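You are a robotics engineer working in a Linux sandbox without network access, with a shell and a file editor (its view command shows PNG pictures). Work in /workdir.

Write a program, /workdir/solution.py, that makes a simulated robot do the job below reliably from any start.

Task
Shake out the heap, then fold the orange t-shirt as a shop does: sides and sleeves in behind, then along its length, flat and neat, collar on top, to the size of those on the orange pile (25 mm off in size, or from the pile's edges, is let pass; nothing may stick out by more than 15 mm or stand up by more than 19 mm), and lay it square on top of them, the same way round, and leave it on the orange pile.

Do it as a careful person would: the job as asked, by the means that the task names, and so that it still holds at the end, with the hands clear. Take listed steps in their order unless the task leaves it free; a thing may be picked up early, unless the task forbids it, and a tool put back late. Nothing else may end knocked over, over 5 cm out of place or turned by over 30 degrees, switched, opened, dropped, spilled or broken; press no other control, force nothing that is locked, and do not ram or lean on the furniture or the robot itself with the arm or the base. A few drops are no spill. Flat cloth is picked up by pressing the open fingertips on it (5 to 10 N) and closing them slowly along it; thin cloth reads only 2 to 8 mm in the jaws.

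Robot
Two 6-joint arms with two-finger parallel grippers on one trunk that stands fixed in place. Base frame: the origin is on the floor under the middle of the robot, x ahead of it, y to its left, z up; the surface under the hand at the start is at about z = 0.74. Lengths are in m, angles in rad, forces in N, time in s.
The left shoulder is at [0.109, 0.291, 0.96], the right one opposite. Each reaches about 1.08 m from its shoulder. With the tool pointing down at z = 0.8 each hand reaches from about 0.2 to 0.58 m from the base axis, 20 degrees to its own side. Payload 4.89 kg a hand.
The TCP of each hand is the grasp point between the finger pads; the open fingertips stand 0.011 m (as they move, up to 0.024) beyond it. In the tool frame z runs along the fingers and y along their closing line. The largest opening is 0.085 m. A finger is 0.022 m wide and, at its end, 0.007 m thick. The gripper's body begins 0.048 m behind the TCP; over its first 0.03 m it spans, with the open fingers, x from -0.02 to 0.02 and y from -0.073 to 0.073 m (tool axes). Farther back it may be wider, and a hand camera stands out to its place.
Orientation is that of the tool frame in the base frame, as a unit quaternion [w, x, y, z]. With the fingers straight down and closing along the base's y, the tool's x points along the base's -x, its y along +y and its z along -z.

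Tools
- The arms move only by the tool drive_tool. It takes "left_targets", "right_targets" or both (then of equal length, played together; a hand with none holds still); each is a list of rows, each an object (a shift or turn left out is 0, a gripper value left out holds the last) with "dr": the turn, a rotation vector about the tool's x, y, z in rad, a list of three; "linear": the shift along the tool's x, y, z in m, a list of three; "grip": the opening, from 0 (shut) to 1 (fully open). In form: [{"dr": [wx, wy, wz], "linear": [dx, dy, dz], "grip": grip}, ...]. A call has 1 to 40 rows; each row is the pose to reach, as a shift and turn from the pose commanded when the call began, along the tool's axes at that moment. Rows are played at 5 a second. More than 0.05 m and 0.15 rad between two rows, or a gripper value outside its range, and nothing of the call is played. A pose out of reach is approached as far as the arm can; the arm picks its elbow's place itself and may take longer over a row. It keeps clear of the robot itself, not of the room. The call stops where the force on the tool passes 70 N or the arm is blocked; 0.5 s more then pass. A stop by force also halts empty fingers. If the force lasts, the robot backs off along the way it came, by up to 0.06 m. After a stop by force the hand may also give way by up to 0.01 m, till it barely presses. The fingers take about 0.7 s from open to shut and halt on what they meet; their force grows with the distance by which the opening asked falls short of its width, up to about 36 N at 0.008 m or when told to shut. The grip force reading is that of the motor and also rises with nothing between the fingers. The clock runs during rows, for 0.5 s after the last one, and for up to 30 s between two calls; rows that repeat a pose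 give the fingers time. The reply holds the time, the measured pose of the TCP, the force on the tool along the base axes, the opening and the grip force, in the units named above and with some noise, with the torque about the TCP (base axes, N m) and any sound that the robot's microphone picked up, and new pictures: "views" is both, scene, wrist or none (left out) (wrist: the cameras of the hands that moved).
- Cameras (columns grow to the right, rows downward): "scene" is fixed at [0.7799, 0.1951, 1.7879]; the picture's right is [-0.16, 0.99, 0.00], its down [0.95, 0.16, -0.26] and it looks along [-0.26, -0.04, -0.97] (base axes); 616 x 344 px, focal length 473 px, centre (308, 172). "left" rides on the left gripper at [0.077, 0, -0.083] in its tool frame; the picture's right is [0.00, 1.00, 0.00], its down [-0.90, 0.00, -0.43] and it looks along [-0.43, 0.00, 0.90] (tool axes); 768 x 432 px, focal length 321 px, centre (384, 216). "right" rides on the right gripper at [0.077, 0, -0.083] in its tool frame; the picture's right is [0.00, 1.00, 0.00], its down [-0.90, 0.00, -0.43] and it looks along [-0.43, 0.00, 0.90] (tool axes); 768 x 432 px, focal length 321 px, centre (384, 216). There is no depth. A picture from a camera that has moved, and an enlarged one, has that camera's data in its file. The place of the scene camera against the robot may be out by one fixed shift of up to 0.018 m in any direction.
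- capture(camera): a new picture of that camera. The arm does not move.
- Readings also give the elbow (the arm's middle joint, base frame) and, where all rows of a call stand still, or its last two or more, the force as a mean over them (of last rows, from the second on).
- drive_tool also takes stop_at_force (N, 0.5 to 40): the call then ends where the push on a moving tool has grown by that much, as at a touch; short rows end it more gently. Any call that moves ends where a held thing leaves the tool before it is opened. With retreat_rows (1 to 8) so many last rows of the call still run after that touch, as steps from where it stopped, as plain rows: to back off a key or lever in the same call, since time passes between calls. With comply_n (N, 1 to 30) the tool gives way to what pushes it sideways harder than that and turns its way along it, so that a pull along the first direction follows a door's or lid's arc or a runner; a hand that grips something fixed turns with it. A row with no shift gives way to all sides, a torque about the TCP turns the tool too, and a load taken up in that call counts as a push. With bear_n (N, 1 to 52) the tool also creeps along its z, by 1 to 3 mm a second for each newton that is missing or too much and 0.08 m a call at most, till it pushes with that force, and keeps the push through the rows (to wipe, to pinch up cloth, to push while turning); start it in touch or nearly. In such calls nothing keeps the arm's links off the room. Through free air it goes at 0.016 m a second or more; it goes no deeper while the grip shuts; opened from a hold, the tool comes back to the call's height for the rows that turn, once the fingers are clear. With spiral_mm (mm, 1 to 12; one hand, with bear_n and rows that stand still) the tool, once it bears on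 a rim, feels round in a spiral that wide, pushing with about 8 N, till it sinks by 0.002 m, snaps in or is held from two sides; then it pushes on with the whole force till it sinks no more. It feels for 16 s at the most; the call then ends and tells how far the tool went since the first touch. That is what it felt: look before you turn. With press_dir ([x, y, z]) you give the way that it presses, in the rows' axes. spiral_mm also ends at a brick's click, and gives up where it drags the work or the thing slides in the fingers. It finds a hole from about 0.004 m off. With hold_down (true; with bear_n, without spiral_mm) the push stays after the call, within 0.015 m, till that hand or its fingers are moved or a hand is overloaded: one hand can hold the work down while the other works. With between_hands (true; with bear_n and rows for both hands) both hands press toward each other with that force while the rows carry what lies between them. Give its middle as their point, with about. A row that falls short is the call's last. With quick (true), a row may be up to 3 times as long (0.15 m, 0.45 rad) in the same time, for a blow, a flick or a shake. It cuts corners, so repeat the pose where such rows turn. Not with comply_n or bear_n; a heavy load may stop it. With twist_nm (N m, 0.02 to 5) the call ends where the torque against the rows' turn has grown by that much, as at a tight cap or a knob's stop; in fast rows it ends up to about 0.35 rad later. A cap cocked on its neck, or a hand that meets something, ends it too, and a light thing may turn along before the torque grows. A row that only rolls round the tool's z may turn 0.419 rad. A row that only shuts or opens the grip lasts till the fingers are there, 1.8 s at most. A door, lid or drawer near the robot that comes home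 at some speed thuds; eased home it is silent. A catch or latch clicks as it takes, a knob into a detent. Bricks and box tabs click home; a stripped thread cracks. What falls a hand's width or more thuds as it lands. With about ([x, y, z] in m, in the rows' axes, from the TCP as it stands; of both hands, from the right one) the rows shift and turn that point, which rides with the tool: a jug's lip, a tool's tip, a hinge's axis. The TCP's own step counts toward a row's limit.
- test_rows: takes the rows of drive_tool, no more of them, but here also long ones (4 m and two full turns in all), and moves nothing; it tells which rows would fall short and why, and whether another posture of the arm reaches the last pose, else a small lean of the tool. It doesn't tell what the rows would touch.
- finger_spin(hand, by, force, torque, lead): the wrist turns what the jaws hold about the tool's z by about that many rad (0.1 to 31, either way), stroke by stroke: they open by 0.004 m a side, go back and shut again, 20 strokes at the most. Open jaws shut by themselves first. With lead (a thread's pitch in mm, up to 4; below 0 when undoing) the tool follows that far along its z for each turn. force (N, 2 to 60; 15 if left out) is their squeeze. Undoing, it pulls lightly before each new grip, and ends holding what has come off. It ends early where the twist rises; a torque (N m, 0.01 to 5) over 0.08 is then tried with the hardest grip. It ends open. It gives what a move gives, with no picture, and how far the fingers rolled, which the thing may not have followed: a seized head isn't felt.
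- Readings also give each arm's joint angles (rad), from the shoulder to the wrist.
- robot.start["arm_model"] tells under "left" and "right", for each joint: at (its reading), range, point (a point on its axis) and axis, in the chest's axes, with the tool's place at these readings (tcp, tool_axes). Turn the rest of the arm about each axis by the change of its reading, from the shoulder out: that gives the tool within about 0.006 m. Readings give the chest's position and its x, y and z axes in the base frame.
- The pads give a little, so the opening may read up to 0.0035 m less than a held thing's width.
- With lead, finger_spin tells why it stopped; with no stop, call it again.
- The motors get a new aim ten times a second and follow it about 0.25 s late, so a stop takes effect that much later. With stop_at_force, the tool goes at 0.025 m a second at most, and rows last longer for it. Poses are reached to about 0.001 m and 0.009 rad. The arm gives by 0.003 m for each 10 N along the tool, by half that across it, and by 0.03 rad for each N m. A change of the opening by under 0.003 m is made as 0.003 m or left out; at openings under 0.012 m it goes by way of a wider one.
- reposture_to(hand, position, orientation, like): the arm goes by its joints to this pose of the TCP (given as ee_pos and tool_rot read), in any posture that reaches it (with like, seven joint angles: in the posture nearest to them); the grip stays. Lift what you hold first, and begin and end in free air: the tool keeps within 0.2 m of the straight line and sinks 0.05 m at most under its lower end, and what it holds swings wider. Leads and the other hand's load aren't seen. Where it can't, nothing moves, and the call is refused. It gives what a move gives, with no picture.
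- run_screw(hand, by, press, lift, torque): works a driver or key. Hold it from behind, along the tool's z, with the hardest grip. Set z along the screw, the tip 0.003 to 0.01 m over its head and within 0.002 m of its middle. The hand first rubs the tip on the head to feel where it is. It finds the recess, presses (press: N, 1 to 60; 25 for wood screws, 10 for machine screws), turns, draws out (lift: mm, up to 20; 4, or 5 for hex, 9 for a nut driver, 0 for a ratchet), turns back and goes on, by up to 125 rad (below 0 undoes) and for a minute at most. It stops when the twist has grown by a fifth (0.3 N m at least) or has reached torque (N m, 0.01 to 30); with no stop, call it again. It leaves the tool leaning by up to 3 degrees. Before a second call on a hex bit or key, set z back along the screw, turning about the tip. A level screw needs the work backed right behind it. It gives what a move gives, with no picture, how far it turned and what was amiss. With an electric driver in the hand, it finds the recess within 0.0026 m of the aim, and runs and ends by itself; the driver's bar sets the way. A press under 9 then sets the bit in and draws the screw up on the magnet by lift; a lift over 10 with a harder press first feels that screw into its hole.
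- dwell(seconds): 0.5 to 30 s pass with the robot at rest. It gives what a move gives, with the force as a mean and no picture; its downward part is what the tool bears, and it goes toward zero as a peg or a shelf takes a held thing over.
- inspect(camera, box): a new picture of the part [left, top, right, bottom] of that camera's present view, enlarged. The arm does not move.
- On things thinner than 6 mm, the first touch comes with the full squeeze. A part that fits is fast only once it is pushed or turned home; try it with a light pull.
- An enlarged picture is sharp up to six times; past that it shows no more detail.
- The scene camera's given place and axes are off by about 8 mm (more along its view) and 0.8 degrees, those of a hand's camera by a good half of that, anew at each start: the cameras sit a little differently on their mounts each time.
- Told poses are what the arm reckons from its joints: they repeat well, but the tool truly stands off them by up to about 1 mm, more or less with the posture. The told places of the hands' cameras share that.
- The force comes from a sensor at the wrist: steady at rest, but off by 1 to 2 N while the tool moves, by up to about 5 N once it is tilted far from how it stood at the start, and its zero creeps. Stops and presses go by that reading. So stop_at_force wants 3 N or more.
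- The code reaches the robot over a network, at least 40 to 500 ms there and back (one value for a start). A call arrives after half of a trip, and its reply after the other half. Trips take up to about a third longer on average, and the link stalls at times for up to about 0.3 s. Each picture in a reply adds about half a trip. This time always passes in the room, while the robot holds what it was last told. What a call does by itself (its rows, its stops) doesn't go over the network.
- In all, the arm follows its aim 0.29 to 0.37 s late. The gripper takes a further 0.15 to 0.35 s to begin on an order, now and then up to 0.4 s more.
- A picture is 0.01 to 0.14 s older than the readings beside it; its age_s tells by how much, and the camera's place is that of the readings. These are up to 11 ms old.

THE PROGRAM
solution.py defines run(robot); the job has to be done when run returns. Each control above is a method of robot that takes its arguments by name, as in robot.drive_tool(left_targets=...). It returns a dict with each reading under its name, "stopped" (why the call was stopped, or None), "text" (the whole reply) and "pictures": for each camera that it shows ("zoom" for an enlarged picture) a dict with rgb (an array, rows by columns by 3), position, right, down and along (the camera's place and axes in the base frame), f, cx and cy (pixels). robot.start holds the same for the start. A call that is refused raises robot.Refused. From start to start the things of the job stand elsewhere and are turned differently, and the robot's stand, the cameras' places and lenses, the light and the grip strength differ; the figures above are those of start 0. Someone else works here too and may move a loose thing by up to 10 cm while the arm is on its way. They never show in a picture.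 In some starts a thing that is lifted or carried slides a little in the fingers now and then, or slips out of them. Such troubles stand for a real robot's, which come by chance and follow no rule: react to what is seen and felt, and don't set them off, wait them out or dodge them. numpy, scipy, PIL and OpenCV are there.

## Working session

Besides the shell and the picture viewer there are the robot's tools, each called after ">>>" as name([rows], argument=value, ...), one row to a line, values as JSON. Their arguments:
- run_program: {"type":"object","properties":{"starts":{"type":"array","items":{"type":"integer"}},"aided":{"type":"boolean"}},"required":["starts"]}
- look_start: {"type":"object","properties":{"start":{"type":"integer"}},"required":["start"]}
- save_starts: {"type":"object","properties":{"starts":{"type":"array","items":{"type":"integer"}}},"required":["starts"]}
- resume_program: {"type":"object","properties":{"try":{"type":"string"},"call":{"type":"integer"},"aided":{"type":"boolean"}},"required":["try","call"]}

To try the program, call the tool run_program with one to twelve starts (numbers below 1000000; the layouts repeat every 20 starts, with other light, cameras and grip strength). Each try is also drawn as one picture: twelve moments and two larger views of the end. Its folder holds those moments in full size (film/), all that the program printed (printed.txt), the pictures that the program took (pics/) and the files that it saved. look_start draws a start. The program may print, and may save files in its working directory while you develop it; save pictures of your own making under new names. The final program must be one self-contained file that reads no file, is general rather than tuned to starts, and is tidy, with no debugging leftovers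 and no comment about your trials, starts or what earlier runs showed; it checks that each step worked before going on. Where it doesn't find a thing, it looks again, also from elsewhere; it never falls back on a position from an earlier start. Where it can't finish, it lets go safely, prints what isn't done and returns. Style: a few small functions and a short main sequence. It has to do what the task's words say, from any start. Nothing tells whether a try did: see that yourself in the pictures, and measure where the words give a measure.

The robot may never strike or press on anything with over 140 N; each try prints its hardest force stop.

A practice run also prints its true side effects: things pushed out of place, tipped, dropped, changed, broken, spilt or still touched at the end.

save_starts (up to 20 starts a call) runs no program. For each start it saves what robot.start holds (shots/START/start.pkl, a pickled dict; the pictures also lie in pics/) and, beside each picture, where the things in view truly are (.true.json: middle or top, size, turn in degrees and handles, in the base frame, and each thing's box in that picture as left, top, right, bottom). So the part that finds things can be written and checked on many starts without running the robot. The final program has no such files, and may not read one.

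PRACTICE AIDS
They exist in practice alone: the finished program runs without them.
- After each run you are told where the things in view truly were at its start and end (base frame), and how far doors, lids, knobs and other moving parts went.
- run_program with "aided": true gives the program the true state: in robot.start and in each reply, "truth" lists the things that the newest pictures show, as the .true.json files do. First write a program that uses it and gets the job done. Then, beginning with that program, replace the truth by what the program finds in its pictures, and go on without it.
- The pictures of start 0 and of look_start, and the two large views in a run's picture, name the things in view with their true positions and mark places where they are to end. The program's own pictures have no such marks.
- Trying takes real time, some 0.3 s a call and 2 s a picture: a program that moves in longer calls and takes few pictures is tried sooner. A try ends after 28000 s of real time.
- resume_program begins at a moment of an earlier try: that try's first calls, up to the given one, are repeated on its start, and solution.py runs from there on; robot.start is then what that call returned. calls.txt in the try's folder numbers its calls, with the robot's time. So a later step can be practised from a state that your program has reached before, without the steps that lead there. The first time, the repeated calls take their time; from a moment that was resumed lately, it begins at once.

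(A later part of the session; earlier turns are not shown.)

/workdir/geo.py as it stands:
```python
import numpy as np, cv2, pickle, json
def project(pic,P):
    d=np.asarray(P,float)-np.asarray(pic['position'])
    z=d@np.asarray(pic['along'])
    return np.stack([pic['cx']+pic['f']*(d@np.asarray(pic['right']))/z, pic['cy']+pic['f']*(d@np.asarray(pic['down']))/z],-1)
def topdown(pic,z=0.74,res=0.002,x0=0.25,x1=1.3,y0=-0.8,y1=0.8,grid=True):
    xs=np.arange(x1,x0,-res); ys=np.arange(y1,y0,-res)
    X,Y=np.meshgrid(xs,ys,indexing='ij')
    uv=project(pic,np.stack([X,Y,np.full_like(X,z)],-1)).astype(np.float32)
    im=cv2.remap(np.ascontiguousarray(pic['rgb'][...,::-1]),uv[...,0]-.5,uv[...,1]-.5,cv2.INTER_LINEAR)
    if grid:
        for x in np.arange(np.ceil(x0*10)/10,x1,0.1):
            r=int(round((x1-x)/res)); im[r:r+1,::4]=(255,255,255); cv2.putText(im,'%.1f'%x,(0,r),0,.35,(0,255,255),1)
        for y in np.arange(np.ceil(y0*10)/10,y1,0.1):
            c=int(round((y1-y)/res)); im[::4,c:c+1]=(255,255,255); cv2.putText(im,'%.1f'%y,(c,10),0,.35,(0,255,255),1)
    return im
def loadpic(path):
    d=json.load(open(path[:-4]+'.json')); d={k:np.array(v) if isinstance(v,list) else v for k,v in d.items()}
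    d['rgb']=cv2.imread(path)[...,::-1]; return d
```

```bash
cd /workdir && cat p_dbg.py; cat mock2.py; cat e_pinch.py
```

```text
# ---- development only
import time, traceback
class DBG:
    style, span, pull, ajar, over, exp, n, t0 = 1, 0.13, 2.5, 0.0, 0.008, 0, 0, time.time()
    TABLE = VARIANTS
    def begin(robot):
        key = "%.4f" % robot.start["left_ee_pos"][0] + "%.3f" % robot.start["pictures"]["scene"]["position"][0]
        for k, v in DBG.TABLE.get(key, {}).items(): setattr(DBG, k, v)
        DBG.note("variant", key, DBG.TABLE.get(key))
    def note(*a):
        with open("log.txt", "a") as f, np.printoptions(precision=3, suppress=True): print("#", *[round(float(x), 3) if isinstance(x, float) else x for x in a], file=f)
    def truth(reply):
        for t in reply.get("truth") or []:
            if t["name"] == "orange t-shirt":
                with open("log.txt", "a") as f: print("      own", t["own_corners"], "neck", t["neck"], "top", t["top_z"], "corners", t["corners"], file=f)
    def call(arms):
        r = arms.reply
        with open("log.txt", "a") as f:
            print("[%.0f t=%.1f]" % (time.time() - DBG.t0, r["t"]), *["%s %s F%s g%.1f/%.0f" % (h[0], np.round(r[h + "_ee_pos"], 3).tolist(), r[h + "_ft_force"], 1000 * r[h + "_finger_gap"], r[h + "_finger_force"]) for h in HANDS], r["stopped"] or "", "PIC" if r.get("pictures") else "", r["text"][:300] if "short" in r["text"] or "reach" in r["text"] else "", file=f)
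        DBG.truth(r)
    def save(cloth):
        DBG.n += 1; cv2.imwrite("chart%02d.png" % DBG.n, np.uint8(128 + 100 * cloth)[::-1, ::-1]); DBG.note("chart", DBG.n)
    def limit(arms, t):
        if arms.reply["t"] > t: raise Trouble("dev time limit")
    def stereo(arms, hand, c, z, name):
        for dx, dy in ((-.06, 0), (0, .06), (.06, 0), (0, -.06)):
            arms.move({hand: (np.r_[c[0] + dx, c[1] + dy + SIDE[hand] * 0.02, z + 0.3], inward(hand))}, pace=FREE, grips={hand: 1}, rest=2, views="wrist")
            DBG.note(name)
    def views(arms, bench, name):
        c = bench.pile.origin
        bench.look_down({LEFT: c + [0, 0.1], RIGHT: (0.62, -0.3)}); DBG.note(name)
        DBG.stereo(arms, LEFT, c, PILE_TOP, name + " views")
        arms.move({RIGHT: (np.r_[c - [0, 0.36], 0.84], aim(np.pi / 2, 1.1))}, pace=FREE, rest=2, views="wrist"); DBG.note(name + " side")
        arms.move({RIGHT: (np.r_[c - [0, 0.36], 1.05], inward(RIGHT))}, pace=FREE)
    def finish(arms, bench):
        DBG.views(arms, bench, "final")
        pile = bench.pile
        along = lambda v, z, span: abreast(pile([0, v - LENGTH / 2]), PILE_TOP + z, span, pile.angle - np.pi, (0.1, 0.28))
        arms.move(along(0.2, 0.2, 0.3), along(0.2, 0.12, 0.13), pace=FREE, grips=dict.fromkeys(HANDS, 0))
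        if DBG.exp == 0:
            for v, span in ((LENGTH - 0.025, 0.13), (LENGTH - 0.025, 0.22), (0.2, 0.13), (0.1, 0.13)):
                arms.move(along(v, 0.08, span), along(v, 0.045, span))
                arms.move(arms.shifted(HANDS, 0), rest=3, bear_n=8)
                arms.move(arms.shifted(HANDS, [0, 0, 0.05]))
        else:
            for v in (0.26, 0.13):
                arms.move(along(v, 0.08, 0.13), along(v, 0.045, 0.13))
                z = 0.045
                arms.play([along(v, z, 0.13)] * 3 + [along(v, z, 0.13 + 0.008 * i) for i in range(1, 5)], bear_n=3)
                arms.move(arms.shifted(HANDS, [0, 0, 0.05]))
        arms.move(arms.shifted(HANDS, [0, 0, 0.1]))
        DBG.views(arms, bench, "after")
_run = run
def run(robot):
    try: _run(robot)
    except Exception:
        DBG.note(traceback.format_exc()); print(traceback.format_exc()[-200:])
import pickle, numpy as np, json, copy, inspect, cv2, os, sys
from kin import *
from clear import clearance
import solution as P
from solution import Frame, HALF, mirrored, heading, angle_of
RES=.002; ORG=np.array([0.,-1.])
def px(p): return np.int32(np.round((np.asarray(p)-ORG)/RES))[...,::-1]
ORANGE=(185,105,55)
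class Mock:
    class Refused(Exception): pass
    def __init__(s,n,lengths,classes):
        s.start=pickle.load(open(f'shots/{n}/start.pkl','rb')); T=json.load(open(f'shots/{n}/pics/000_scene.true.json'))['things']
        s.pile=Frame(T[0]['top'][:2],np.radians(T[0]['yaw']+270)); s.lengths=list(lengths); s.classes=list(classes)
        s.st={k:v for k,v in copy.deepcopy(s.start).items() if k!='pictures'}; s.q={h:np.array(s.start[h+'_joint angles'])[J] for h in K}; s.n=0; s.rel={}; s.minc=(9,)
    def shirt(s,im,F,poly,logo=True):
        cv2.fillPoly(im,[px(F(poly))],ORANGE)
        if logo:
            cv2.circle(im,tuple(map(int,px(F([0,.182])))),17,(240,235,220),4); cv2.line(im,tuple(map(int,px(F([-.085,.26])))),tuple(map(int,px(F([.085,.26])))),(240,235,220),7)
    def pics(s):
        st=[f.function for f in inspect.stack()]; pos={h:np.array(s.st[h+'_ee_pos']) for h in K}
        im=np.zeros((700,1000,3),np.uint8); im[:]=(110,70,40); im[175:575,234:845]=(205,168,105)
        top=np.zeros_like(im); box=np.array([[1,-1],[1,1],[-1,1],[-1,-1]])*[.143,.186]; cv2.fillPoly(top,[px(s.pile(box))],ORANGE)
        full=np.vstack([HALF,mirrored(HALF)]); hang=None
        if 'hang_up' in st: 
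            if 'picture' in st: hang=(max(pos.values(),key=lambda p:p[2]),s.lengths.pop(0))
        elif 'catch_lowest' in st:
            h=max(pos,key=lambda h:pos[h][2]+.1*(s.st[h+'_finger_gap']<.02)); sg=P.SIDE[h]
            cv2.fillPoly(im,[px([[.55,-.12+sg*.02],[.62,-.12+sg*.2],[.48,-.12+sg*.2]])],ORANGE)
        elif 'shake_out' in st and 'survey' in st:
            right,up=s.classes.pop(0); L,R=pos['left'][:2],s.rel['right'][:2]; away=L[0]>.7
            hem,tip=(L,R) if right else (R,L); m=(1 if right else -1)*(-1 if away else 1)
            a=np.array([-.35,.2]); b=np.array([.23,.65]); F0=Frame([0,0],0,m); ang=angle_of(hem-tip)-angle_of(F0(b-a)); F0=Frame([0,0],ang,m)
            F=Frame((hem+tip)/2-F0((a+b)/2),ang,m); s.shirt(im,F,np.vstack([HALF[:9],mirrored(HALF[:6])]),up)
        elif 'fold_near_side' in st:
            L,R=s.rel['left'][:2],s.rel['right'][:2]; m=1 if L[0]>.7 else -1; ang=angle_of(L-R)+m*.12; F=Frame(R-Frame([0,0],ang)([m*.18,.08]),ang)
            poly=full.copy(); poly[:,0]=m*np.minimum(m*poly[:,0],.18+.09*poly[:,1]); s.shirt(im,F,poly)
        elif 'fold_far_side' in st or 'fold_onto_pile' in st:
            m=-1 if 'fold_far_side' in st else 1; L,R=s.rel['left'][:2],s.rel['right'][:2]; ang=angle_of(L-R); F=Frame(R-Frame([0,0],ang)([m*.12,.068]),ang)
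            poly=full.copy(); poly[:,0]=np.clip(poly[:,0],-.138,.138 if m>0 else 1); s.shirt(im,F,poly)
        elif 'check_pile' in st:
            c=(s.rel['left']+s.rel['right'])[:2]/2; F=Frame(c-s.pile.axes[1]*.35,s.pile.angle); poly=np.clip(full,[-.14,0],[.14,.372]); s.shirt(top,F,poly)
        else: cv2.circle(im,tuple(map(int,px([.61,-.11]))),50,ORANGE,-1)
        out={}
        for h in K:
            p,R,_,_=K[h].fk(s.q[h]); c=dict(position=p+R@[.077,0,-.083],right=R[:,1],down=R@unit([-.9,0,-.43]),along=R@unit([-.43,0,.9]),f=321.,cx=384.,cy=216.)
            v,u=np.mgrid[:432,:768]+.5; d=c['along']+((u-384)/321)[...,None]*c['right']+((v-216)/321)[...,None]*c['down']
            rgb=np.full((432,768,3),130,np.uint8)
            for z,tex in ((.74,im),(.785,top)):
                t=(z-c['position'][2])/np.minimum(d[...,2],-1e-6); xy=np.float32((c['position'][:2]+t[...,None]*d[...,:2]-ORG)/RES).clip(-9,3000)
                w=cv2.remap(tex,xy[...,1],xy[...,0],cv2.INTER_NEAREST); k=w.any(-1); rgb[k]=w[k]
            if hang:
                import geo; q=hang[0]+np.array([[0,0,-hang[1]],[.05,0,-hang[1]+.1],[.05,0,-.2],[-.05,0,-.2],[-.05,0,-hang[1]+.1]])
                if ((q-c['position'])@c['along']>.05).all(): cv2.fillPoly(rgb,[np.int32(geo.project(c,q))],ORANGE)
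            out[h]=dict(c,rgb=rgb)
        return out
    def capture(s,camera): return {'pictures':s.pics()}
    def drive_tool(s,views='none',quick=False,**kw):
        s.n+=1; fn='>'.join(f.function for f in inspect.stack()[1:-2][::-1] if f.function not in('run','play','move','carry','<module>','go'))
        rows={h:kw[h+'_targets'] for h in K if h+'_targets' in kw}; n=len(next(iter(rows.values()))); assert n<=40
        base={h:K[h].fk(s.q[h])[:2] for h in rows}; last={h:(np.zeros(3),Rot.identity()) for h in rows}; worst=dict.fromkeys(rows,0); dq=dict.fromkeys(rows,0); cl=(9,)
        for i in range(n):
            for h in rows:
                r=rows[h][i]; l=np.array(r['linear']); d=Rot.from_rotvec(r['dr']); m=3 if quick else 1; p0,R0=base[h]
                assert np.linalg.norm(l-last[h][0])<=.05*m and (last[h][1].inv()*d).magnitude()<=.15*m,(fn,h,l-last[h][0],(last[h][1].inv()*d).magnitude())
                last[h]=l,d; q,e=K[h].ik(p0+R0@l,R0@d.as_matrix(),s.q[h]); worst[h]=max(worst[h],e); dq[h]=max(dq[h],np.abs(q-s.q[h]).max()); s.q[h]=q
                if 'grip' in r:
                    assert 0<=r['grip']<=1
                    if r['grip']>.1 and s.st[h+'_finger_gap']<.01: s.rel[h]=np.array(s.st[h+'_ee_pos'])
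                    s.st[h+'_finger_gap']=max(.003,.085*r['grip'])
            cl=min(cl,clearance(s.q['left'],s.q['right']))
        for h in rows:
            p,R,_,_=K[h].fk(s.q[h]); s.st[h+'_ee_pos']=np.round(p,4).tolist(); x,y,z,w=Rot.from_matrix(R).as_quat(); s.st[h+'_tool_rot']=[w,x,y,z]
            if worst[h]>.002 or dq[h]>.6: print('  call',s.n,fn,h,'short %.3f dq %.2f'%(worst[h],dq[h]),np.round(p,2),np.round(s.q[h],2))
        if cl[0]<.035: print('  call',s.n,fn,'clearance',cl)
        s.pull=getattr(s,'pull',0)+1 if 'tauten' in fn else 0; w=unit(np.subtract(s.st['left_ee_pos'],s.st['right_ee_pos'])); s.st['left_mean force']=-w*s.pull; s.st['right_mean force']=w*s.pull
        s.st['t']+=n*.2+.8; return dict(copy.deepcopy(s.st),pictures=s.pics() if views!='none' else {})
def go(n,lengths,classes):
    if os.path.exists('log.txt'): os.remove('log.txt')
    m=Mock(n,lengths,classes); P.run(m); print(n,'t',round(m.st['t']),'calls',m.n)
    if os.path.exists('log.txt'): print(''.join(l for l in open('log.txt') if l.startswith(('# TROUB','# final','# pile')+(('# diag','# front','# fold','# near','# strip','# bench') if '-v' in sys.argv else ()))))
if __name__=='__main__':
    go(27,[.42,.74],[(1,1)]); go(39,[.6,.72,.74],[(0,0),(1,1)]); go(22,[.52,.6,.7,.74],[(1,0),(1,1)]); go(35,[.42,.74],[(1,1)]); go(18,[.42,.74],[(1,1)])

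def run(robot):
    import random
    arms = Arms(robot); DBG.begin(robot)
    rnd = random.Random(int(robot.start["left_ee_pos"][0] * 1e4))
    try:
        bench = Bench(arms)
        grab_heap(arms, bench)
        span = take_corners(arms, bench, RIGHT, True)
        y = min(bench.pile_edge(0.6), 0.15) + 0.03 - span
        hang_between(arms, span, 0.48, y)
        draw_out(arms, bench, 0.48, 0.93, 0.42, y, 0.05)
        let_go(arms, HANDS)
        bench.survey()
        y0 = y + span
        spots = [(0.54, 0), (0.51, 0.035), (0.57, -0.035), (0.50, -0.035), (0.57, 0.03), (0.53, 0.015), (0.55, -0.018)] * 2
        for k, (x, dy) in enumerate(spots):
            if arms.reply["t"] > 185: break
            force = rnd.choice([7, 7, 13, 22, 35]); opening = rnd.choice([0.35, 0.55, 0.9]); wait = rnd.choice([3, 8, 8, 8])
            n = rnd.choice([3, 7, 7, 12]); one = rnd.choice([0, 1, -1]); tilts = [rnd.choice([0, 0.3, 0.6]) for _ in HANDS]
            tools = {h: inward(h, 0, t) for h, t in zip(HANDS, tilts)}
            xy = {LEFT: [x, y0 - 0.27 + dy], RIGHT: [x, y0 - 0.45 + dy]}
            tip = 0.024 - 0.013 * opening ** 2
            hover = {h: (np.r_[xy[h], TABLE + 0.004] - tools[h][:, 2] * (tip + 0.009) + [0, 0, 0.011 * np.sin(t)], tools[h]) for h, t in zip(HANDS, tilts)}
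            up = {h: (p + [0, 0, 0.025], t) for h, (p, t) in hover.items()}
            if k == 0: arms.move({h: (p + [0, 0, 0.08], t) for h, (p, t) in hover.items()}, pace=FREE, grips=dict.fromkeys(HANDS, opening), rest=1)
            arms.move(arms.shifted(HANDS, [0, 0, 0.03]) if k else up, up, up, hover, grips=dict.fromkeys(HANDS, opening))
            shut = np.r_[np.zeros(wait), np.linspace(0, 1, n + 1)[1:], 1, 1, 1]
            late = np.r_[0, shut[:-1]]
            def rows(shares):
                return [{h: (arms.at(h) + s * one * 0.04 * opening * arms.tool(h)[:, 1] * np.sign(arms.tool(h)[0, 1]), arms.tool(h)) for h in HANDS} for s in shares]
            read = lambda: [(round(1000 * arms.reply[h + "_finger_gap"], 1), round(arms.reply[h + "_finger_force"]), round(arms.reply[h + "_ft_force"][2], 1), arms.reply[h + "_ee_pos"][2]) for h in HANDS]
            steps = rows(shut)
            for step, s in zip(steps, late):
                for h in HANDS: step[h] = (step[h][0] - step[h][1][:, 2] * 0.013 * opening ** 2 * (1 - (1 - s) ** 2) * 0.6, step[h][1])
            try:
                arms.play(steps, dict.fromkeys(HANDS, opening * (1 - shut)), bear_n=force, views="wrist")
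                first = read(); again = None
                weak = [h for h in HANDS if arms.reply[h + "_finger_force"] < 12]
                if weak:
                    arms.play([arms.shifted(HANDS, 0)] * 7, dict.fromkeys(weak, [0.15] * 3 + [0] * 4), bear_n=min(force, 7)); again = read()
                DBG.note("EXP", repr(dict(k=k, force=force, opening=opening, wait=wait, n=n, one=one, tilts=tilts, first=first, again=again)))
                back = np.r_[np.linspace(0, 1, 5), 1, 1]
                arms.play(rows(-back), dict.fromkeys(HANDS, opening * back), bear_n=force)
            except Trouble as t:
                DBG.note("TROUBLE", repr(t), force, opening, n)
                arms.move(arms.shifted(HANDS, [0, 0, 0.01]), rest=3, grips=dict.fromkeys(HANDS, 0.5))
        arms.move(arms.shifted(HANDS, [0, 0, 0.1])); bench.survey()
    except Exception:
        DBG.note(traceback.format_exc()); print(traceback.format_exc()[-200:])
```

```bash
cd /workdir && ls runs && cat fin.py own.py tags.py strips.py && cat shots/11/pics/000_scene.true.json && python fin.py 009 all final
```

```text
002_start0
003_start0
003_start1
003_start11
003_start13
003_start2
003_start4
003_start7
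003_start9
004_start0
004_start1
004_start10
004_start11
004_start13
004_start16
004_start2
004_start3
004_start4
004_start5
004_start7
004_start9
005_start11
005_start13
005_start15
005_start16
005_start17
005_start24
005_start27
005_start31
005_start36
005_start37
005_start4
005_start7
006_start11
006_start13
006_start15
006_start16
006_start17
006_start24
006_start27
006_start31
006_start33
006_start4
006_start44
006_start7
008_start20
008_start21
008_start22
008_start23
008_start24
008_start27
008_start31
008_start33
008_start35
008_start36
008_start37
008_start39
009_start11
009_start15
009_start16
009_start17
009_start20
009_start23
009_start27
009_start31
009_start35
009_start36
009_start37
009_start7
010_start31
011_start11
012_start16
012_start35
012_start47
012_start51
012_start55
012_start56
012_start57
012_start67
012_start71
012_start75
012_start76
012_start77
import sys
from tags import *
# python fin.py RUN starts|all [final|after]
ims=[];lab=[]; tag=sys.argv[3] if len(sys.argv)>3 else 'final'
for r in runs(sys.argv[1]):
    s=r.split('start')[1]
    if len(sys.argv)>2 and sys.argv[2]!='all' and s not in sys.argv[2].split(','): continue
    T,own=tags(r)
    if tag not in T: continue
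    n=T[tag][-1]; m=T[tag+' side'][-1]
    pl=[l for l in open(r+'/log.txt') if l.startswith('# pile')][-1].replace('[',' ').replace(']',' ').split()
    c=np.array(pl[2:4],float); a=np.radians(float(pl[4])+270)
    res=.0013; x1,y1=c+.26
    im=top(r,n,cams=('left',),x0=x1-.52,x1=x1,y0=y1-.52,y1=y1,res=res,z=.80,grid=False)
    ax=np.array([[np.sin(a),-np.cos(a)],[np.cos(a),np.sin(a)]])
    for mg,col in((0,(0,255,0)),):
        box=c+np.array([[1,1],[1,-1],[-1,-1],[-1,1]])*[.143+mg,.186+mg]@ax
        cv2.polylines(im,[np.int32(np.stack([(y1-box[:,1])/res,(x1-box[:,0])/res],1))],True,col,1)
    side=cv2.imread(f'{r}/pics/{m:03d}_right.png')[::-1,::-1]; side=cv2.resize(side[130:330,170:600],(400,186))
    ims.append(np.vstack([im[:400,:400],side])); lab.append(s+' top '+own.get(n,'top ?').split('top')[-1].split()[0])
montage(ims,5 if len(ims)>8 else 4,'v/a.png',labels=lab)
import sys,ast
from tags import *
for r in runs(sys.argv[1]):
    s=r.split('start')[1]
    if sys.argv[2]!='all' and s not in sys.argv[2].split(','): continue
    T,own=tags(r); print('==',s)
    for spec in sys.argv[3:]:
        t,i=(spec+':-1').split(':')[:2]; L=T.get(t.replace('_',' '),[])
        if not L or L[int(i)] not in own: continue
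        l=own[L[int(i)]]; c=np.array(ast.literal_eval(l[4:l.index('neck')].strip())); nk=np.array(ast.literal_eval(l[l.index('neck')+4:l.index('top')].strip()))
        d=lambda a,b: round(float(np.linalg.norm(a-b)),3)
        print('%-14s'%t,'hem',d(c[0],c[1]),'sleeves',d(c[2],c[3]),'sl-neck',d(c[2],nk),d(c[3],nk),np.int32(c*1000).tolist(),np.int32(nk*1000).tolist(),l.split('top')[1].split()[0])
import sys,glob,os,re,json
from geo import *; from montage import *
from st import runs,sets
def tags(r):
    """note name -> list of call numbers (last call with pictures before the note)"""
    n=0; last=0; T={}; own={}; S=[int(x) for x in sets(r)]+[999]*9
    for l in open(r+'/log.txt'):
        if l.startswith('['):
            if 'PIC' in l: n+=1; last=S[n]
        elif l.startswith('# hang ') or l.startswith('# captured'):
            n+=1; last=S[n]; T.setdefault('hang',[]).append(last)
        elif l.startswith('#'):
            k=' '.join(re.match(r'#\s*([A-Za-z ]*)',l).group(1).split())
            T.setdefault(k,[]).append(last)
        elif l.startswith('      own'): own[last]=l.strip()
    return T,own
def top(r,n,cams=('left','right'),x0=.3,x1=1.1,y0=-.62,y1=.3,res=.002,z=.745,grid=True):
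    im=None
    for c in cams:
        f=f'{r}/pics/{n:03d}_{c}.png'
        if not os.path.exists(f): continue
        p=loadpic(f); t=topdown(p,x0=x0,x1=x1,y0=y0,y1=y1,res=res,grid=False,z=z)
        Y=y1-res*np.arange(t.shape[1]); d=np.abs(Y-p['position'][1])[None,:]+9*(t.max(2)<1)
        if im is None: im,best=t,d
        else: k=d<best; im[k]=t[k]; best=np.minimum(d,best)
    if im is not None and grid:
        for x in np.arange(np.ceil(x0*10+.01)/10,x1,.1): im[int((x1-x)/res),::6]=255
        for y in np.arange(np.ceil(y0*10+.01)/10,y1,.1): im[::6,int((y1-y)/res)]=255
    return im
def raw(r,n,c,s=.5):
    f=f'{r}/pics/{n:03d}_{c}.png'
    if not os.path.exists(f): return None
    im=cv2.imread(f); return cv2.resize(im,(int(768*s),int(432*s)),interpolation=cv2.INTER_AREA)
if __name__=='__main__':
    # python tags.py RUN starts|all cols  tag:index:cam[:scale] ...   (cam 'top' for top-down)
    pre,which,cols=sys.argv[1],sys.argv[2],int(sys.argv[3]); ims=[];lab=[]
    for r in runs(pre):
        s=r.split('start')[1]
        if which!='all' and s not in which.split(','): continue
        T,_=tags(r)
        for spec in sys.argv[4:]:
            t,i,c,*sc=spec.split(':'); t=t.replace('_',' ')
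            L=T.get(t,[]); idx=range(len(L)) if i=='*' else [int(i)]
            for j in idx:
                if j>=len(L) or j<-len(L): continue
                im=top(r,L[j],res=float(sc[0]) if sc else .002) if c=='top' else raw(r,L[j],c,float(sc[0]) if sc else .5)
                if im is not None: ims.append(im); lab.append(f'{s} {t} {L[j]}')
    montage(ims,cols,'v/a.png',labels=lab)
import sys
from tags import *
# python strips.py RUN starts|all tag index cols
ims=[];lab=[]
for r in runs(sys.argv[1]):
    s=r.split('start')[1]
    if sys.argv[2]!='all' and s not in sys.argv[2].split(','): continue
    T,own=tags(r)
    for spec in sys.argv[4:]:
        t,i=spec.split(':'); L=T.get(t.replace('_',' '),[]); i=int(i)
        if i>=len(L) or i<-len(L): continue
        ims.append(top(r,L[i],x0=.33,x1=float(os.environ.get('X1',.85)),y0=-.58,y1=.3,res=float(os.environ.get('RES',.0018)),grid=False)); lab.append(s+' '+t+' '+own.get(L[i],'top ?').split('top')[-1].split()[0])
montage(ims,int(sys.argv[3]),'v/a.png',labels=lab)
{"time_s": 0.0, "things": [{"name": "orange pile", "top": [0.558, 0.331, 0.79], "size": [0.32, 0.4], "yaw": -89.0}, {"name": "orange t-shirt", "centre": [0.616, -0.133, 0.784], "corners": [[0.508, -0.061, 0.75], [0.553, -0.208, 0.801], [0.706, -0.203, 0.743], [0.682, 0.012, 0.747]], "top_z": 0.884, "own_corners": [[0.71, -0.125, 0.743], [0.606, -0.151, 0.742], [0.697, -0.007, 0.752], [0.685, -0.192, 0.741]], "lies_open": 0.12, "neck": [0.507, -0.101, 0.744], "box": [334, 80, 454, 184]}, {"name": "folded orange t-shirt", "centre": [0.551, 0.327, 0.775], "size": [0.286, 0.372, 0.02], "yaw": -87.0, "tilt": 0, "foot_top_z": [0.766, 0.785], "box": [135, 111, 281, 283]}, {"name": "folded orange t-shirt", "centre": [0.567, 0.334, 0.755], "size": [0.286, 0.372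, 0.02], "yaw": -90.0, "tilt": 0, "foot_top_z": [0.742, 0.768], "box": [141, 124, 274, 280]}, {"name": "shirt board", "centre": [0.558, 0.331, 0.743], "size": [0.3, 0.37, 0.006], "yaw": -89.0, "tilt": 0, "foot_top_z": [0.74, 0.746], "box": [131, 106, 285, 289]}, {"name": "polishing cloth", "centre": [0.715, 0.607, 0.759], "corners": [[0.61, 0.571, 0.751], [0.829, 0.543, 0.744], [0.86, 0.567, 0.741], [0.621, 0.708, 0.758]], "top_z": 0.801, "own_corners": [[0.86, 0.567, 0.741], [0.738, 0.556, 0.741], [0.621, 0.708, 0.758], [0.714, 0.569, 0.782]], "lies_open": 0.23, "box": [25, 140, 51, 192]}]}
```

```bash
cd /workdir && cut -c1-260 runs/009_start11/log.txt | grep -v "      own" | head -130
```

```text
# variant 0.47690.204 {'style': 0, 'span': 0.13, 'pull': 2, 'over': 0.02, 'exp': 1}
[6 t=2.2] l [0.6, 0.42, 1.25] F[-0.5, 0.4, -0.6] g85.1/0 r [0.62, -0.48, 1.25] F[0.0, -0.4, 1.4] g85.1/0  PIC 
# looked
# pile [0.556 0.329] -88.658 0.798
# chart 1
# bench 0.348 -0.534
# heap [ 0.616 -0.097] [ 0.616 -0.129]
[9 t=4.7] l [0.601, 0.42, 1.25] F[-0.1, 0.6, -0.6] g85.1/0 r [0.617, -0.13, 0.939] F[0.2, -0.8, 0.4] g59.2/0   
[53 t=6.3] l [0.6, 0.42, 1.25] F[-0.2, -0.1, -0.8] g85.1/0 r [0.617, -0.129, 0.811] F[-0.2, -0.4, 4.3] g59.2/1   
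[359 t=13.6] l [0.6, 0.42, 1.25] F[0.0, -0.2, -0.6] g85.1/0 r [0.617, -0.129, 0.817] F[0.9, -0.3, 0.7] g6.7/17   
# grabbed
[464 t=17.2] l [0.5, 0.239, 1.021] F[-0.4, 0.0, 0.6] g85.1/0 r [0.56, -0.118, 1.45] F[0.5, 1.0, 1.2] g6.7/16   
# hang right length 0.415
[585 t=22.9] l [0.56, -0.139, 0.931] F[-0.1, 0.5, -0.5] g85.1/0 r [0.56, -0.436, 0.983] F[0.2, 1.9, 1.2] g6.7/16  PIC 
# chart 2
# tip [ 0.471 -0.139] [ 0.477 -0.16 ]
[675 t=26.5] l [0.56, 0.279, 1.15] F[-0.1, -0.4, -0.2] g85.1/0 r [0.56, -0.38, 0.861] F[0.2, 0.0, 1.1] g6.7/16   
[748 t=29.7] l [0.56, 0.279, 1.15] F[0.0, 0.2, -0.4] g85.1/0 r [0.561, -0.38, 0.961] F[0.0, -0.4, 0.5] g29.6/0   
[763 t=31.4] l [0.56, 0.279, 1.15] F[-0.2, 0.5, -0.2] g85.1/0 r [0.476, -0.161, 0.844] F[0.3, -1.2, 0.1] g42.9/0   
[770 t=32.7] l [0.56, 0.279, 1.15] F[-0.2, 0.1, -0.1] g85.1/0 r [0.476, -0.16, 0.774] F[0.0, -0.1, 0.9] g42.9/0   
[848 t=36.0] l [0.56, 0.279, 1.15] F[-0.1, 0.2, -0.1] g85.1/0 r [0.472, -0.16, 0.767] F[1.6, -1.3, 7.5] g4.1/25   
[905 t=38.3] l [0.56, 0.279, 1.15] F[-0.5, 0.3, -0.2] g85.1/0 r [0.471, -0.16, 0.779] F[0.6, -0.6, 0.6] g4.1/26  PIC 
# pinched
[1024 t=42.6] l [0.5, 0.24, 1.02] F[0.3, -0.1, 0.9] g85.1/0 r [0.563, -0.125, 1.66] F[1.1, 0.8, 1.4] g3.7/25   
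# hang right length 0.745
[1116 t=47.1] l [0.56, -0.14, 0.931] F[-0.5, 0.5, -0.5] g85.1/0 r [0.56, -0.445, 1.316] F[0.5, 1.5, 2.3] g3.7/25  PIC 
# chart 3
# tip [ 0.522 -0.084] [ 0.53  -0.107]
[1157 t=49.6] l [0.531, -0.107, 0.844] F[0.1, 0.3, 0.0] g42.5/0 r [0.561, -0.445, 1.316] F[0.4, 0.7, 1.2] g3.7/25   
[1178 t=50.9] l [0.53, -0.107, 0.774] F[-0.2, -0.1, 0.6] g42.5/0 r [0.561, -0.445, 1.316] F[0.5, 1.6, 1.3] g3.7/25   
[1243 t=54.1] l [0.536, -0.108, 0.767] F[-2.1, 0.0, 7.0] g8.1/5 r [0.561, -0.445, 1.316] F[0.1, 0.8, 1.5] g3.7/26   
[1300 t=57.0] l [0.536, -0.107, 0.779] F[0.3, -0.1, -1.2] g4.1/31 r [0.561, -0.445, 1.316] F[0.5, 1.5, 1.7] g3.7/25  PIC 
# pinched
[1386 t=60.7] l [0.548, 0.181, 1.259] F[0.2, -1.6, -0.8] g4.1/32 r [0.548, -0.52, 1.26] F[0.6, 1.0, -0.1] g3.7/25  PIC 
# hanging
[1482 t=64.5] l [0.55, 0.181, 1.259] F[-0.3, -1.3, -1.3] g4.1/31 r [0.548, -0.52, 1.261] F[0.1, 0.0, -0.1] g3.7/25   
[1546 t=67.8] l [0.889, 0.181, 1.231] F[1.4, -0.2, -0.9] g4.1/31 r [0.891, -0.52, 1.23] F[0.4, 0.9, 0.4] g3.7/25   
[1604 t=72.5] l [0.383, 0.182, 0.863] F[0.3, -0.1, -0.9] g4.1/31 r [0.38, -0.52, 0.819] F[0.4, 0.3, 0.8] g3.7/25  PIC 
# laid
[1669 t=76.1] l [0.382, 0.182, 0.863] F[0.1, -0.1, -1.0] g4.1/31 r [0.38, -0.521, 0.919] F[0.9, -1.1, 0.3] g29.6/0   
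[1720 t=78.2] l [0.383, 0.182, 0.862] F[0.0, -0.2, -1.3] g4.1/31 r [0.662, -0.383, 1.248] F[0.0, -0.4, 1.5] g85.1/0  PIC 
# looked
# chart 4
# diag 0.963 134.618 1 True [0.384 0.234]
[1753 t=80.8] l [0.383, 0.182, 0.862] F[-0.2, 0.0, -1.4] g4.1/31 r [0.752, -0.228, 0.843] F[0.3, -1.1, 0.8] g43.3/0   
[1769 t=82.1] l [0.382, 0.182, 0.862] F[-0.1, 0.4, -1.2] g4.1/31 r [0.751, -0.225, 0.774] F[0.5, -0.2, 1.1] g43.3/0   
[1811 t=85.4] l [0.382, 0.182, 0.862] F[-0.1, 0.2, -0.9] g4.1/31 r [0.747, -0.228, 0.766] F[1.4, 1.2, 6.5] g3.7/21   
[1844 t=87.6] l [0.382, 0.182, 0.862] F[0.2, -0.1, -1.0] g4.1/31 r [0.747, -0.23, 0.779] F[-0.2, -0.7, -0.2] g3.7/21  PIC 
# pinched
[1899 t=91.1] l [0.591, 0.125, 1.341] F[-0.3, 0.0, -1.4] g4.1/31 r [0.536, -0.427, 1.34] F[0.5, -0.6, -0.1] g3.7/21  PIC 
# hanging
[1915 t=93.2] l [0.591, 0.125, 1.341] F[0.3, 0.2, -1.0] g4.1/31 r [0.536, -0.427, 1.34] F[-0.2, 0.3, 0.2] g3.7/20   
# keys ['left_ft_force', 'left_mean force', 'left_finger_force', 'right_ft_force', 'right_mean force', 'right_finger_force']
[1928 t=94.9] l [0.592, 0.129, 1.34] F[0.2, -0.9, -1.1] g4.1/32 r [0.535, -0.43, 1.339] F[0.0, 0.7, 0.2] g3.7/21   
[1944 t=96.6] l [0.592, 0.133, 1.341] F[-0.8, -0.8, -1.0] g4.1/31 r [0.536, -0.435, 1.34] F[0.1, 0.4, 0.6] g3.7/21   
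[1966 t=98.3] l [0.592, 0.137, 1.34] F[-0.4, -0.6, -0.7] g4.1/31 r [0.535, -0.439, 1.339] F[0.3, 0.6, -0.4] g3.7/21   
[1984 t=100.0] l [0.592, 0.141, 1.34] F[0.0, -1.2, -1.3] g4.1/31 r [0.534, -0.443, 1.339] F[0.1, 0.7, 0.2] g3.7/21   
[2008 t=101.7] l [0.593, 0.145, 1.341] F[-0.2, -1.8, -1.2] g4.1/31 r [0.534, -0.446, 1.339] F[0.1, 1.4, 0.6] g3.7/21   
[2031 t=103.4] l [0.594, 0.149, 1.341] F[-0.5, -2.5, -1.1] g4.1/31 r [0.534, -0.45, 1.339] F[0.5, 1.9, 0.2] g3.7/21   
# taut 0.602 [0.0, 0.6, 0.6, 0.5, 0.8, 1.4, 2.3]
[2053 t=105.0] l [0.428, 0.172, 1.31] F[0.0, -2.6, -0.9] g4.1/31 r [0.368, -0.427, 1.311] F[0.3, 2.3, -0.2] g3.7/20   
[2127 t=109.8] l [0.956, 0.176, 0.789] F[-1.0, -3.1, -0.9] g4.1/32 r [0.896, -0.428, 0.789] F[0.0, 2.4, -0.1] g3.7/21  PIC 
# laid
[2156 t=113.4] l [0.956, 0.176, 0.888] F[0.1, 0.4, -0.8] g30.0/0 r [0.896, -0.428, 0.888] F[-0.9, -0.6, 0.0] g29.6/0   
[2160 t=115.7] l [0.621, 0.087, 1.251] F[-0.3, 0.0, -0.6] g85.1/0 r [0.621, -0.459, 1.251] F[1.2, -0.6, 1.3] g85.1/0  PIC 
# looked
# chart 5
# front [ 0.737 -0.487] 86.323
# side -1 [-240, -238, -236, -234, -232, -229, -227, -224, -221, -218, -215]
# fold line -0.14 -0.102 [-0.141  0.061] [-0.102  0.635] [ 0.601 -0.417] [0.676 0.153] 0.74
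[2164 t=119.0] l [0.675, 0.155, 0.844] F[-0.1, -0.1, 0.1] g42.5/0 r [0.601, -0.418, 0.844] F[0.2, -0.4, 0.9] g42.5/0   
[2168 t=120.2] l [0.676, 0.153, 0.774] F[-0.4, 0.1, 0.0] g42.5/0 r [0.6, -0.416, 0.774] F[0.2, 0.1, 1.5] g42.5/0   
[2212 t=124.1] l [0.696, 0.15, 0.767] F[-2.5, 0.5, 7.1] g3.7/32 r [0.62, -0.42, 0.767] F[-0.4, -0.1, 6.1] g3.3/32   
[2253 t=126.4] l [0.696, 0.15, 0.778] F[-0.2, 0.4, -0.3] g3.7/32 r [0.62, -0.419, 0.78] F[-0.2, 0.1, 0.8] g3.3/32  PIC 
# pinched
[2329 t=130.1] l [0.656, 0.13, 1.305] F[0.2, 0.0, -0.8] g3.7/32 r [0.658, -0.444, 1.305] F[0.1, -0.8, 0.2] g3.3/32  PIC 
# hanging
[2372 t=132.5] l [0.656, 0.13, 1.305] F[0.2, 0.2, -0.7] g3.7/32 r [0.658, -0.444, 1.305] F[0.2, -0.3, 0.0] g3.3/32   
# keys ['left_ft_force', 'left_mean force', 'left_finger_force', 'right_ft_force', 'right_mean force', 'right_finger_force']
[2402 t=134.1] l [0.656, 0.132, 1.305] F[0.5, -0.5, -0.8] g3.7/32 r [0.658, -0.446, 1.306] F[0.4, -0.4, 0.4] g3.0/31   
[2435 t=135.8] l [0.656, 0.135, 1.305] F[-1.1, -0.1, -1.0] g3.7/31 r [0.658, -0.449, 1.305] F[0.6, -0.1, 0.7] g3.0/32   
[2467 t=137.5] l [0.657, 0.138, 1.305] F[-0.5, -0.6, -1.2] g3.7/32 r [0.658, -0.452, 1.306] F[-0.8, 0.4, -0.4] g3.0/32   
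[2494 t=139.2] l [0.657, 0.139, 1.305] F[0.0, -0.6, -0.9] g3.7/32 r [0.658, -0.453, 1.306] F[0.2, 0.6, 0.1] g3.0/32   
[2523 t=140.8] l [0.656, 0.143, 1.305] F[0.2, -0.4, -0.7] g3.7/32 r [0.658, -0.456, 1.305] F[0.6, 0.3, -0.1] g3.0/32   
[2551 t=142.6] l [0.657, 0.145, 1.305] F[0.0, -1.0, -0.8] g3.7/32 r [0.658, -0.459, 1.306] F[0.5, 0.7, 0.3] g3.0/32   
[2581 t=144.3] l [0.656, 0.147, 1.305] F[0.6, -0.3, -1.6] g3.7/32 r [0.658, -0.461, 1.305] F[-0.3, 0.6, -0.5] g3.0/32   
[2608 t=146.0] l [0.657, 0.15, 1.305] F[0.4, -0.6, -0.4] g3.7/32 r [0.658, -0.463, 1.306] F[-0.4, 1.1, 0.1] g3.0/31   
[2632 t=147.7] l [0.657, 0.152, 1.305] F[0.5, -0.8, -1.1] g3.7/32 r [0.658, -0.466, 1.305] F[-0.6, 1.3, -0.4] g3.0/32   
[2659 t=149.3] l [0.656, 0.155, 1.305] F[-0.3, -0.6, -0.7] g3.7/32 r [0.658, -0.468, 1.305] F[0.1, 0.5, 0.4] g3.0/32   
[2684 t=151.1] l [0.657, 0.157, 1.305] F[-0.3, -1.2, -1.0] g3.7/32 r [0.658, -0.471, 1.305] F[-0.2, 0.6, 0.1] g3.0/32   
# taut 0.628 [0.0, 0.3, 0.4, 0.5, 0.8, 0.5, 0.6, 0.6, 1.0, 0.9, 0.6, 1.1]
[2713 t=153.4] l [0.962, 0.185, 1.275] F[0.9, 0.4, -0.2] g3.7/32 r [0.962, -0.445, 1.275] F[0.3, 0.9, 1.1] g3.0/32   
[2780 t=159.0] l [0.462, 0.184, 0.819] F[0.5, -1.1, 0.0] g3.7/32 r [0.462, -0.443, 0.773] F[0.7, -0.1, 3.0] g3.0/32  PIC 
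# laid
[2812 t=163.3] l [0.462, 0.184, 0.918] F[-0.3, 0.5, -0.7] g29.6/0 r [0.462, -0.442, 0.872] F[0.4, 0.8, 0.8] g29.6/0   
[2816 t=166.3] l [0.62, 0.09, 1.25] F[0.5, 0.0, -0.7] g85.1/0 r [0.618, -0.46, 1.252] F[0.1, -0.2, 1.0] g84.7/0  PIC 
# looked
# chart 6
# front [ 0.583 -0.485] 91.369
# side -1 [-135, -134, -134, -133, -133, -132, -132, -131, -131, -131, -131, -131, -129, -130, -130, -131, -131, -132, -132, -132, -133, -133, -133, -135, -136, -138]
# fold line 0.148 0.137 [0.148 0.065] [0.137 0.635] [ 0.73  -0.417] [0.704 0.153] 0.74
[2819 t=169.3] l [0.704, 0.153, 0.845] F[-0.4, -0.1, -0.1] g42.5/0 r [0.73, -0.417, 0.844] F[-0.3, -0.2, 0.6] g42.9/0   
[2824 t=170.7] l [0.705, 0.153, 0.774] F[-0.2, 0.4, 0.8] g42.5/0 r [0.73, -0.417, 0.775] F[-0.4, 0.2, 0.5] g42.9/0   
[2862 t=174.0] l [0.686, 0.152, 0.767] F[2.7, 0.4, 7.4] g4.1/28 r [0.711, -0.418, 0.767] F[1.8, 0.2, 5.8] g4.8/6   
[2898 t=176.3] l [0.684, 0.152, 0.778] F[0.0, 0.4, 0.1] g4.1/28 r [0.71, -0.417, 0.778] F[-1.3, -0.4, 1.0] g4.8/6  PIC 
# pinched
[2919 t=178.3] l [0.684, 0.152, 0.778] F[-0.1, 0.5, 0.0] g4.1/28 r [0.71, -0.417, 0.778] F[-0.8, -0.2, 0.9] g4.8/6   
# keys ['left_ft_force', 'left_mean force', 'left_finger_force', 'right_ft_force', 'right_mean force', 'right_finger_force']
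[2938 t=180.1] l [0.685, 0.154, 0.778] F[0.3, 0.0, -0.2] g4.1/29 r [0.71, -0.42, 0.778] F[-0.2, -0.4, 1.2] g4.8/5   
[2956 t=181.7] l [0.684, 0.157, 0.778] F[0.3, 0.0, -0.6] g4.1/28 r [0.71, -0.422, 0.778] F[-0.5, 0.0, 1.0] g4.8/5   
[2976 t=183.5] l [0.683, 0.159, 0.778] F[0.1, -0.1, 0.1] g4.1/28 r [0.71, -0.425, 0.778] F[-0.6, 0.4, 0.0] g4.8/5   
[2997 t=185.1] l [0.684, 0.162, 0.778] F[-0.7, -1.3, 0.1] g4.1/29 r [0.71, -0.427, 0.778] F[-0.3, 0.6, 0.2] g4.8/6   
[3019 t=186.8] l [0.684, 0.164, 0.778] F[0.0, -2.1, -0.3] g4.1/28 r [0.711, -0.43, 0.778] F[-0.1, 1.4, -0.1] g4.8/6   
[3041 t=188.5] l [0.684, 0.167, 0.778] F[-0.4, -2.1, -0.7] g4.1/28 r [0.711, -0.433, 0.778] F[-1.0, 1.1, 1.1] g4.8/5   
# taut 0.6 [0.0, 0.2, 0.6, 0.7, 1.3, 2.0, 2.2]
[3088 t=191.8] l [0.484, 0.158, 1.004] F[0.8, -0.2, -0.8] g4.1/28 r [0.51, -0.441, 1.002] F[0.5, 0.6, -0.5] g4.8/5  PIC 
# page up
[3134 t=195.0] l [0.703, 0.167, 0.771] F[-2.8, -2.3, 5.2] g4.1/29 r [0.732, -0.433, 0.771] F[-0.4, 0.8, 0.9] g4.8/6  PIC 
# page down
[3189 t=200.2] l [0.704, 0.167, 0.869] F[-1.0, -0.2, -0.4] g30.0/0 r [0.732, -0.433, 0.871] F[-0.7, -0.5, 0.9] g30.0/0   
[3193 t=203.0] l [0.705, 0.167, 0.868] F[-0.7, 0.4, -0.1] g30.0/0 r [0.54, -0.269, 1.04] F[0.3, 0.3, 1.2] g85.1/0  PIC 
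# strip views
[3196 t=204.6] l [0.704, 0.167, 0.869] F[-0.4, -0.1, -1.0] g30.0/0 r [0.6, -0.21, 1.04] F[-0.2, -0.3, 1.7] g85.1/0  PIC 
# strip views
[3199 t=206.3] l [0.705, 0.167, 0.868] F[0.4, 0.9, -0.7] g30.0/0 r [0.66, -0.271, 1.04] F[0.1, -0.3, 0.3] g85.1/0  PIC 
# strip views
[3202 t=207.9] l [0.704, 0.168, 0.868] F[-0.3, -0.3, 0.5] g30.0/0 r [0.599, -0.329, 1.039] F[0.9, -0.5, 0.0] g85.1/0  PIC 
# strip views
[3206 t=210.2] l [0.62, 0.09, 1.25] F[-0.1, 0.1, 0.0] g85.1/0 r [0.621, -0.46, 1.251] F[0.6, -0.2, 0.9] g85.1/0  PIC 
# looked
```

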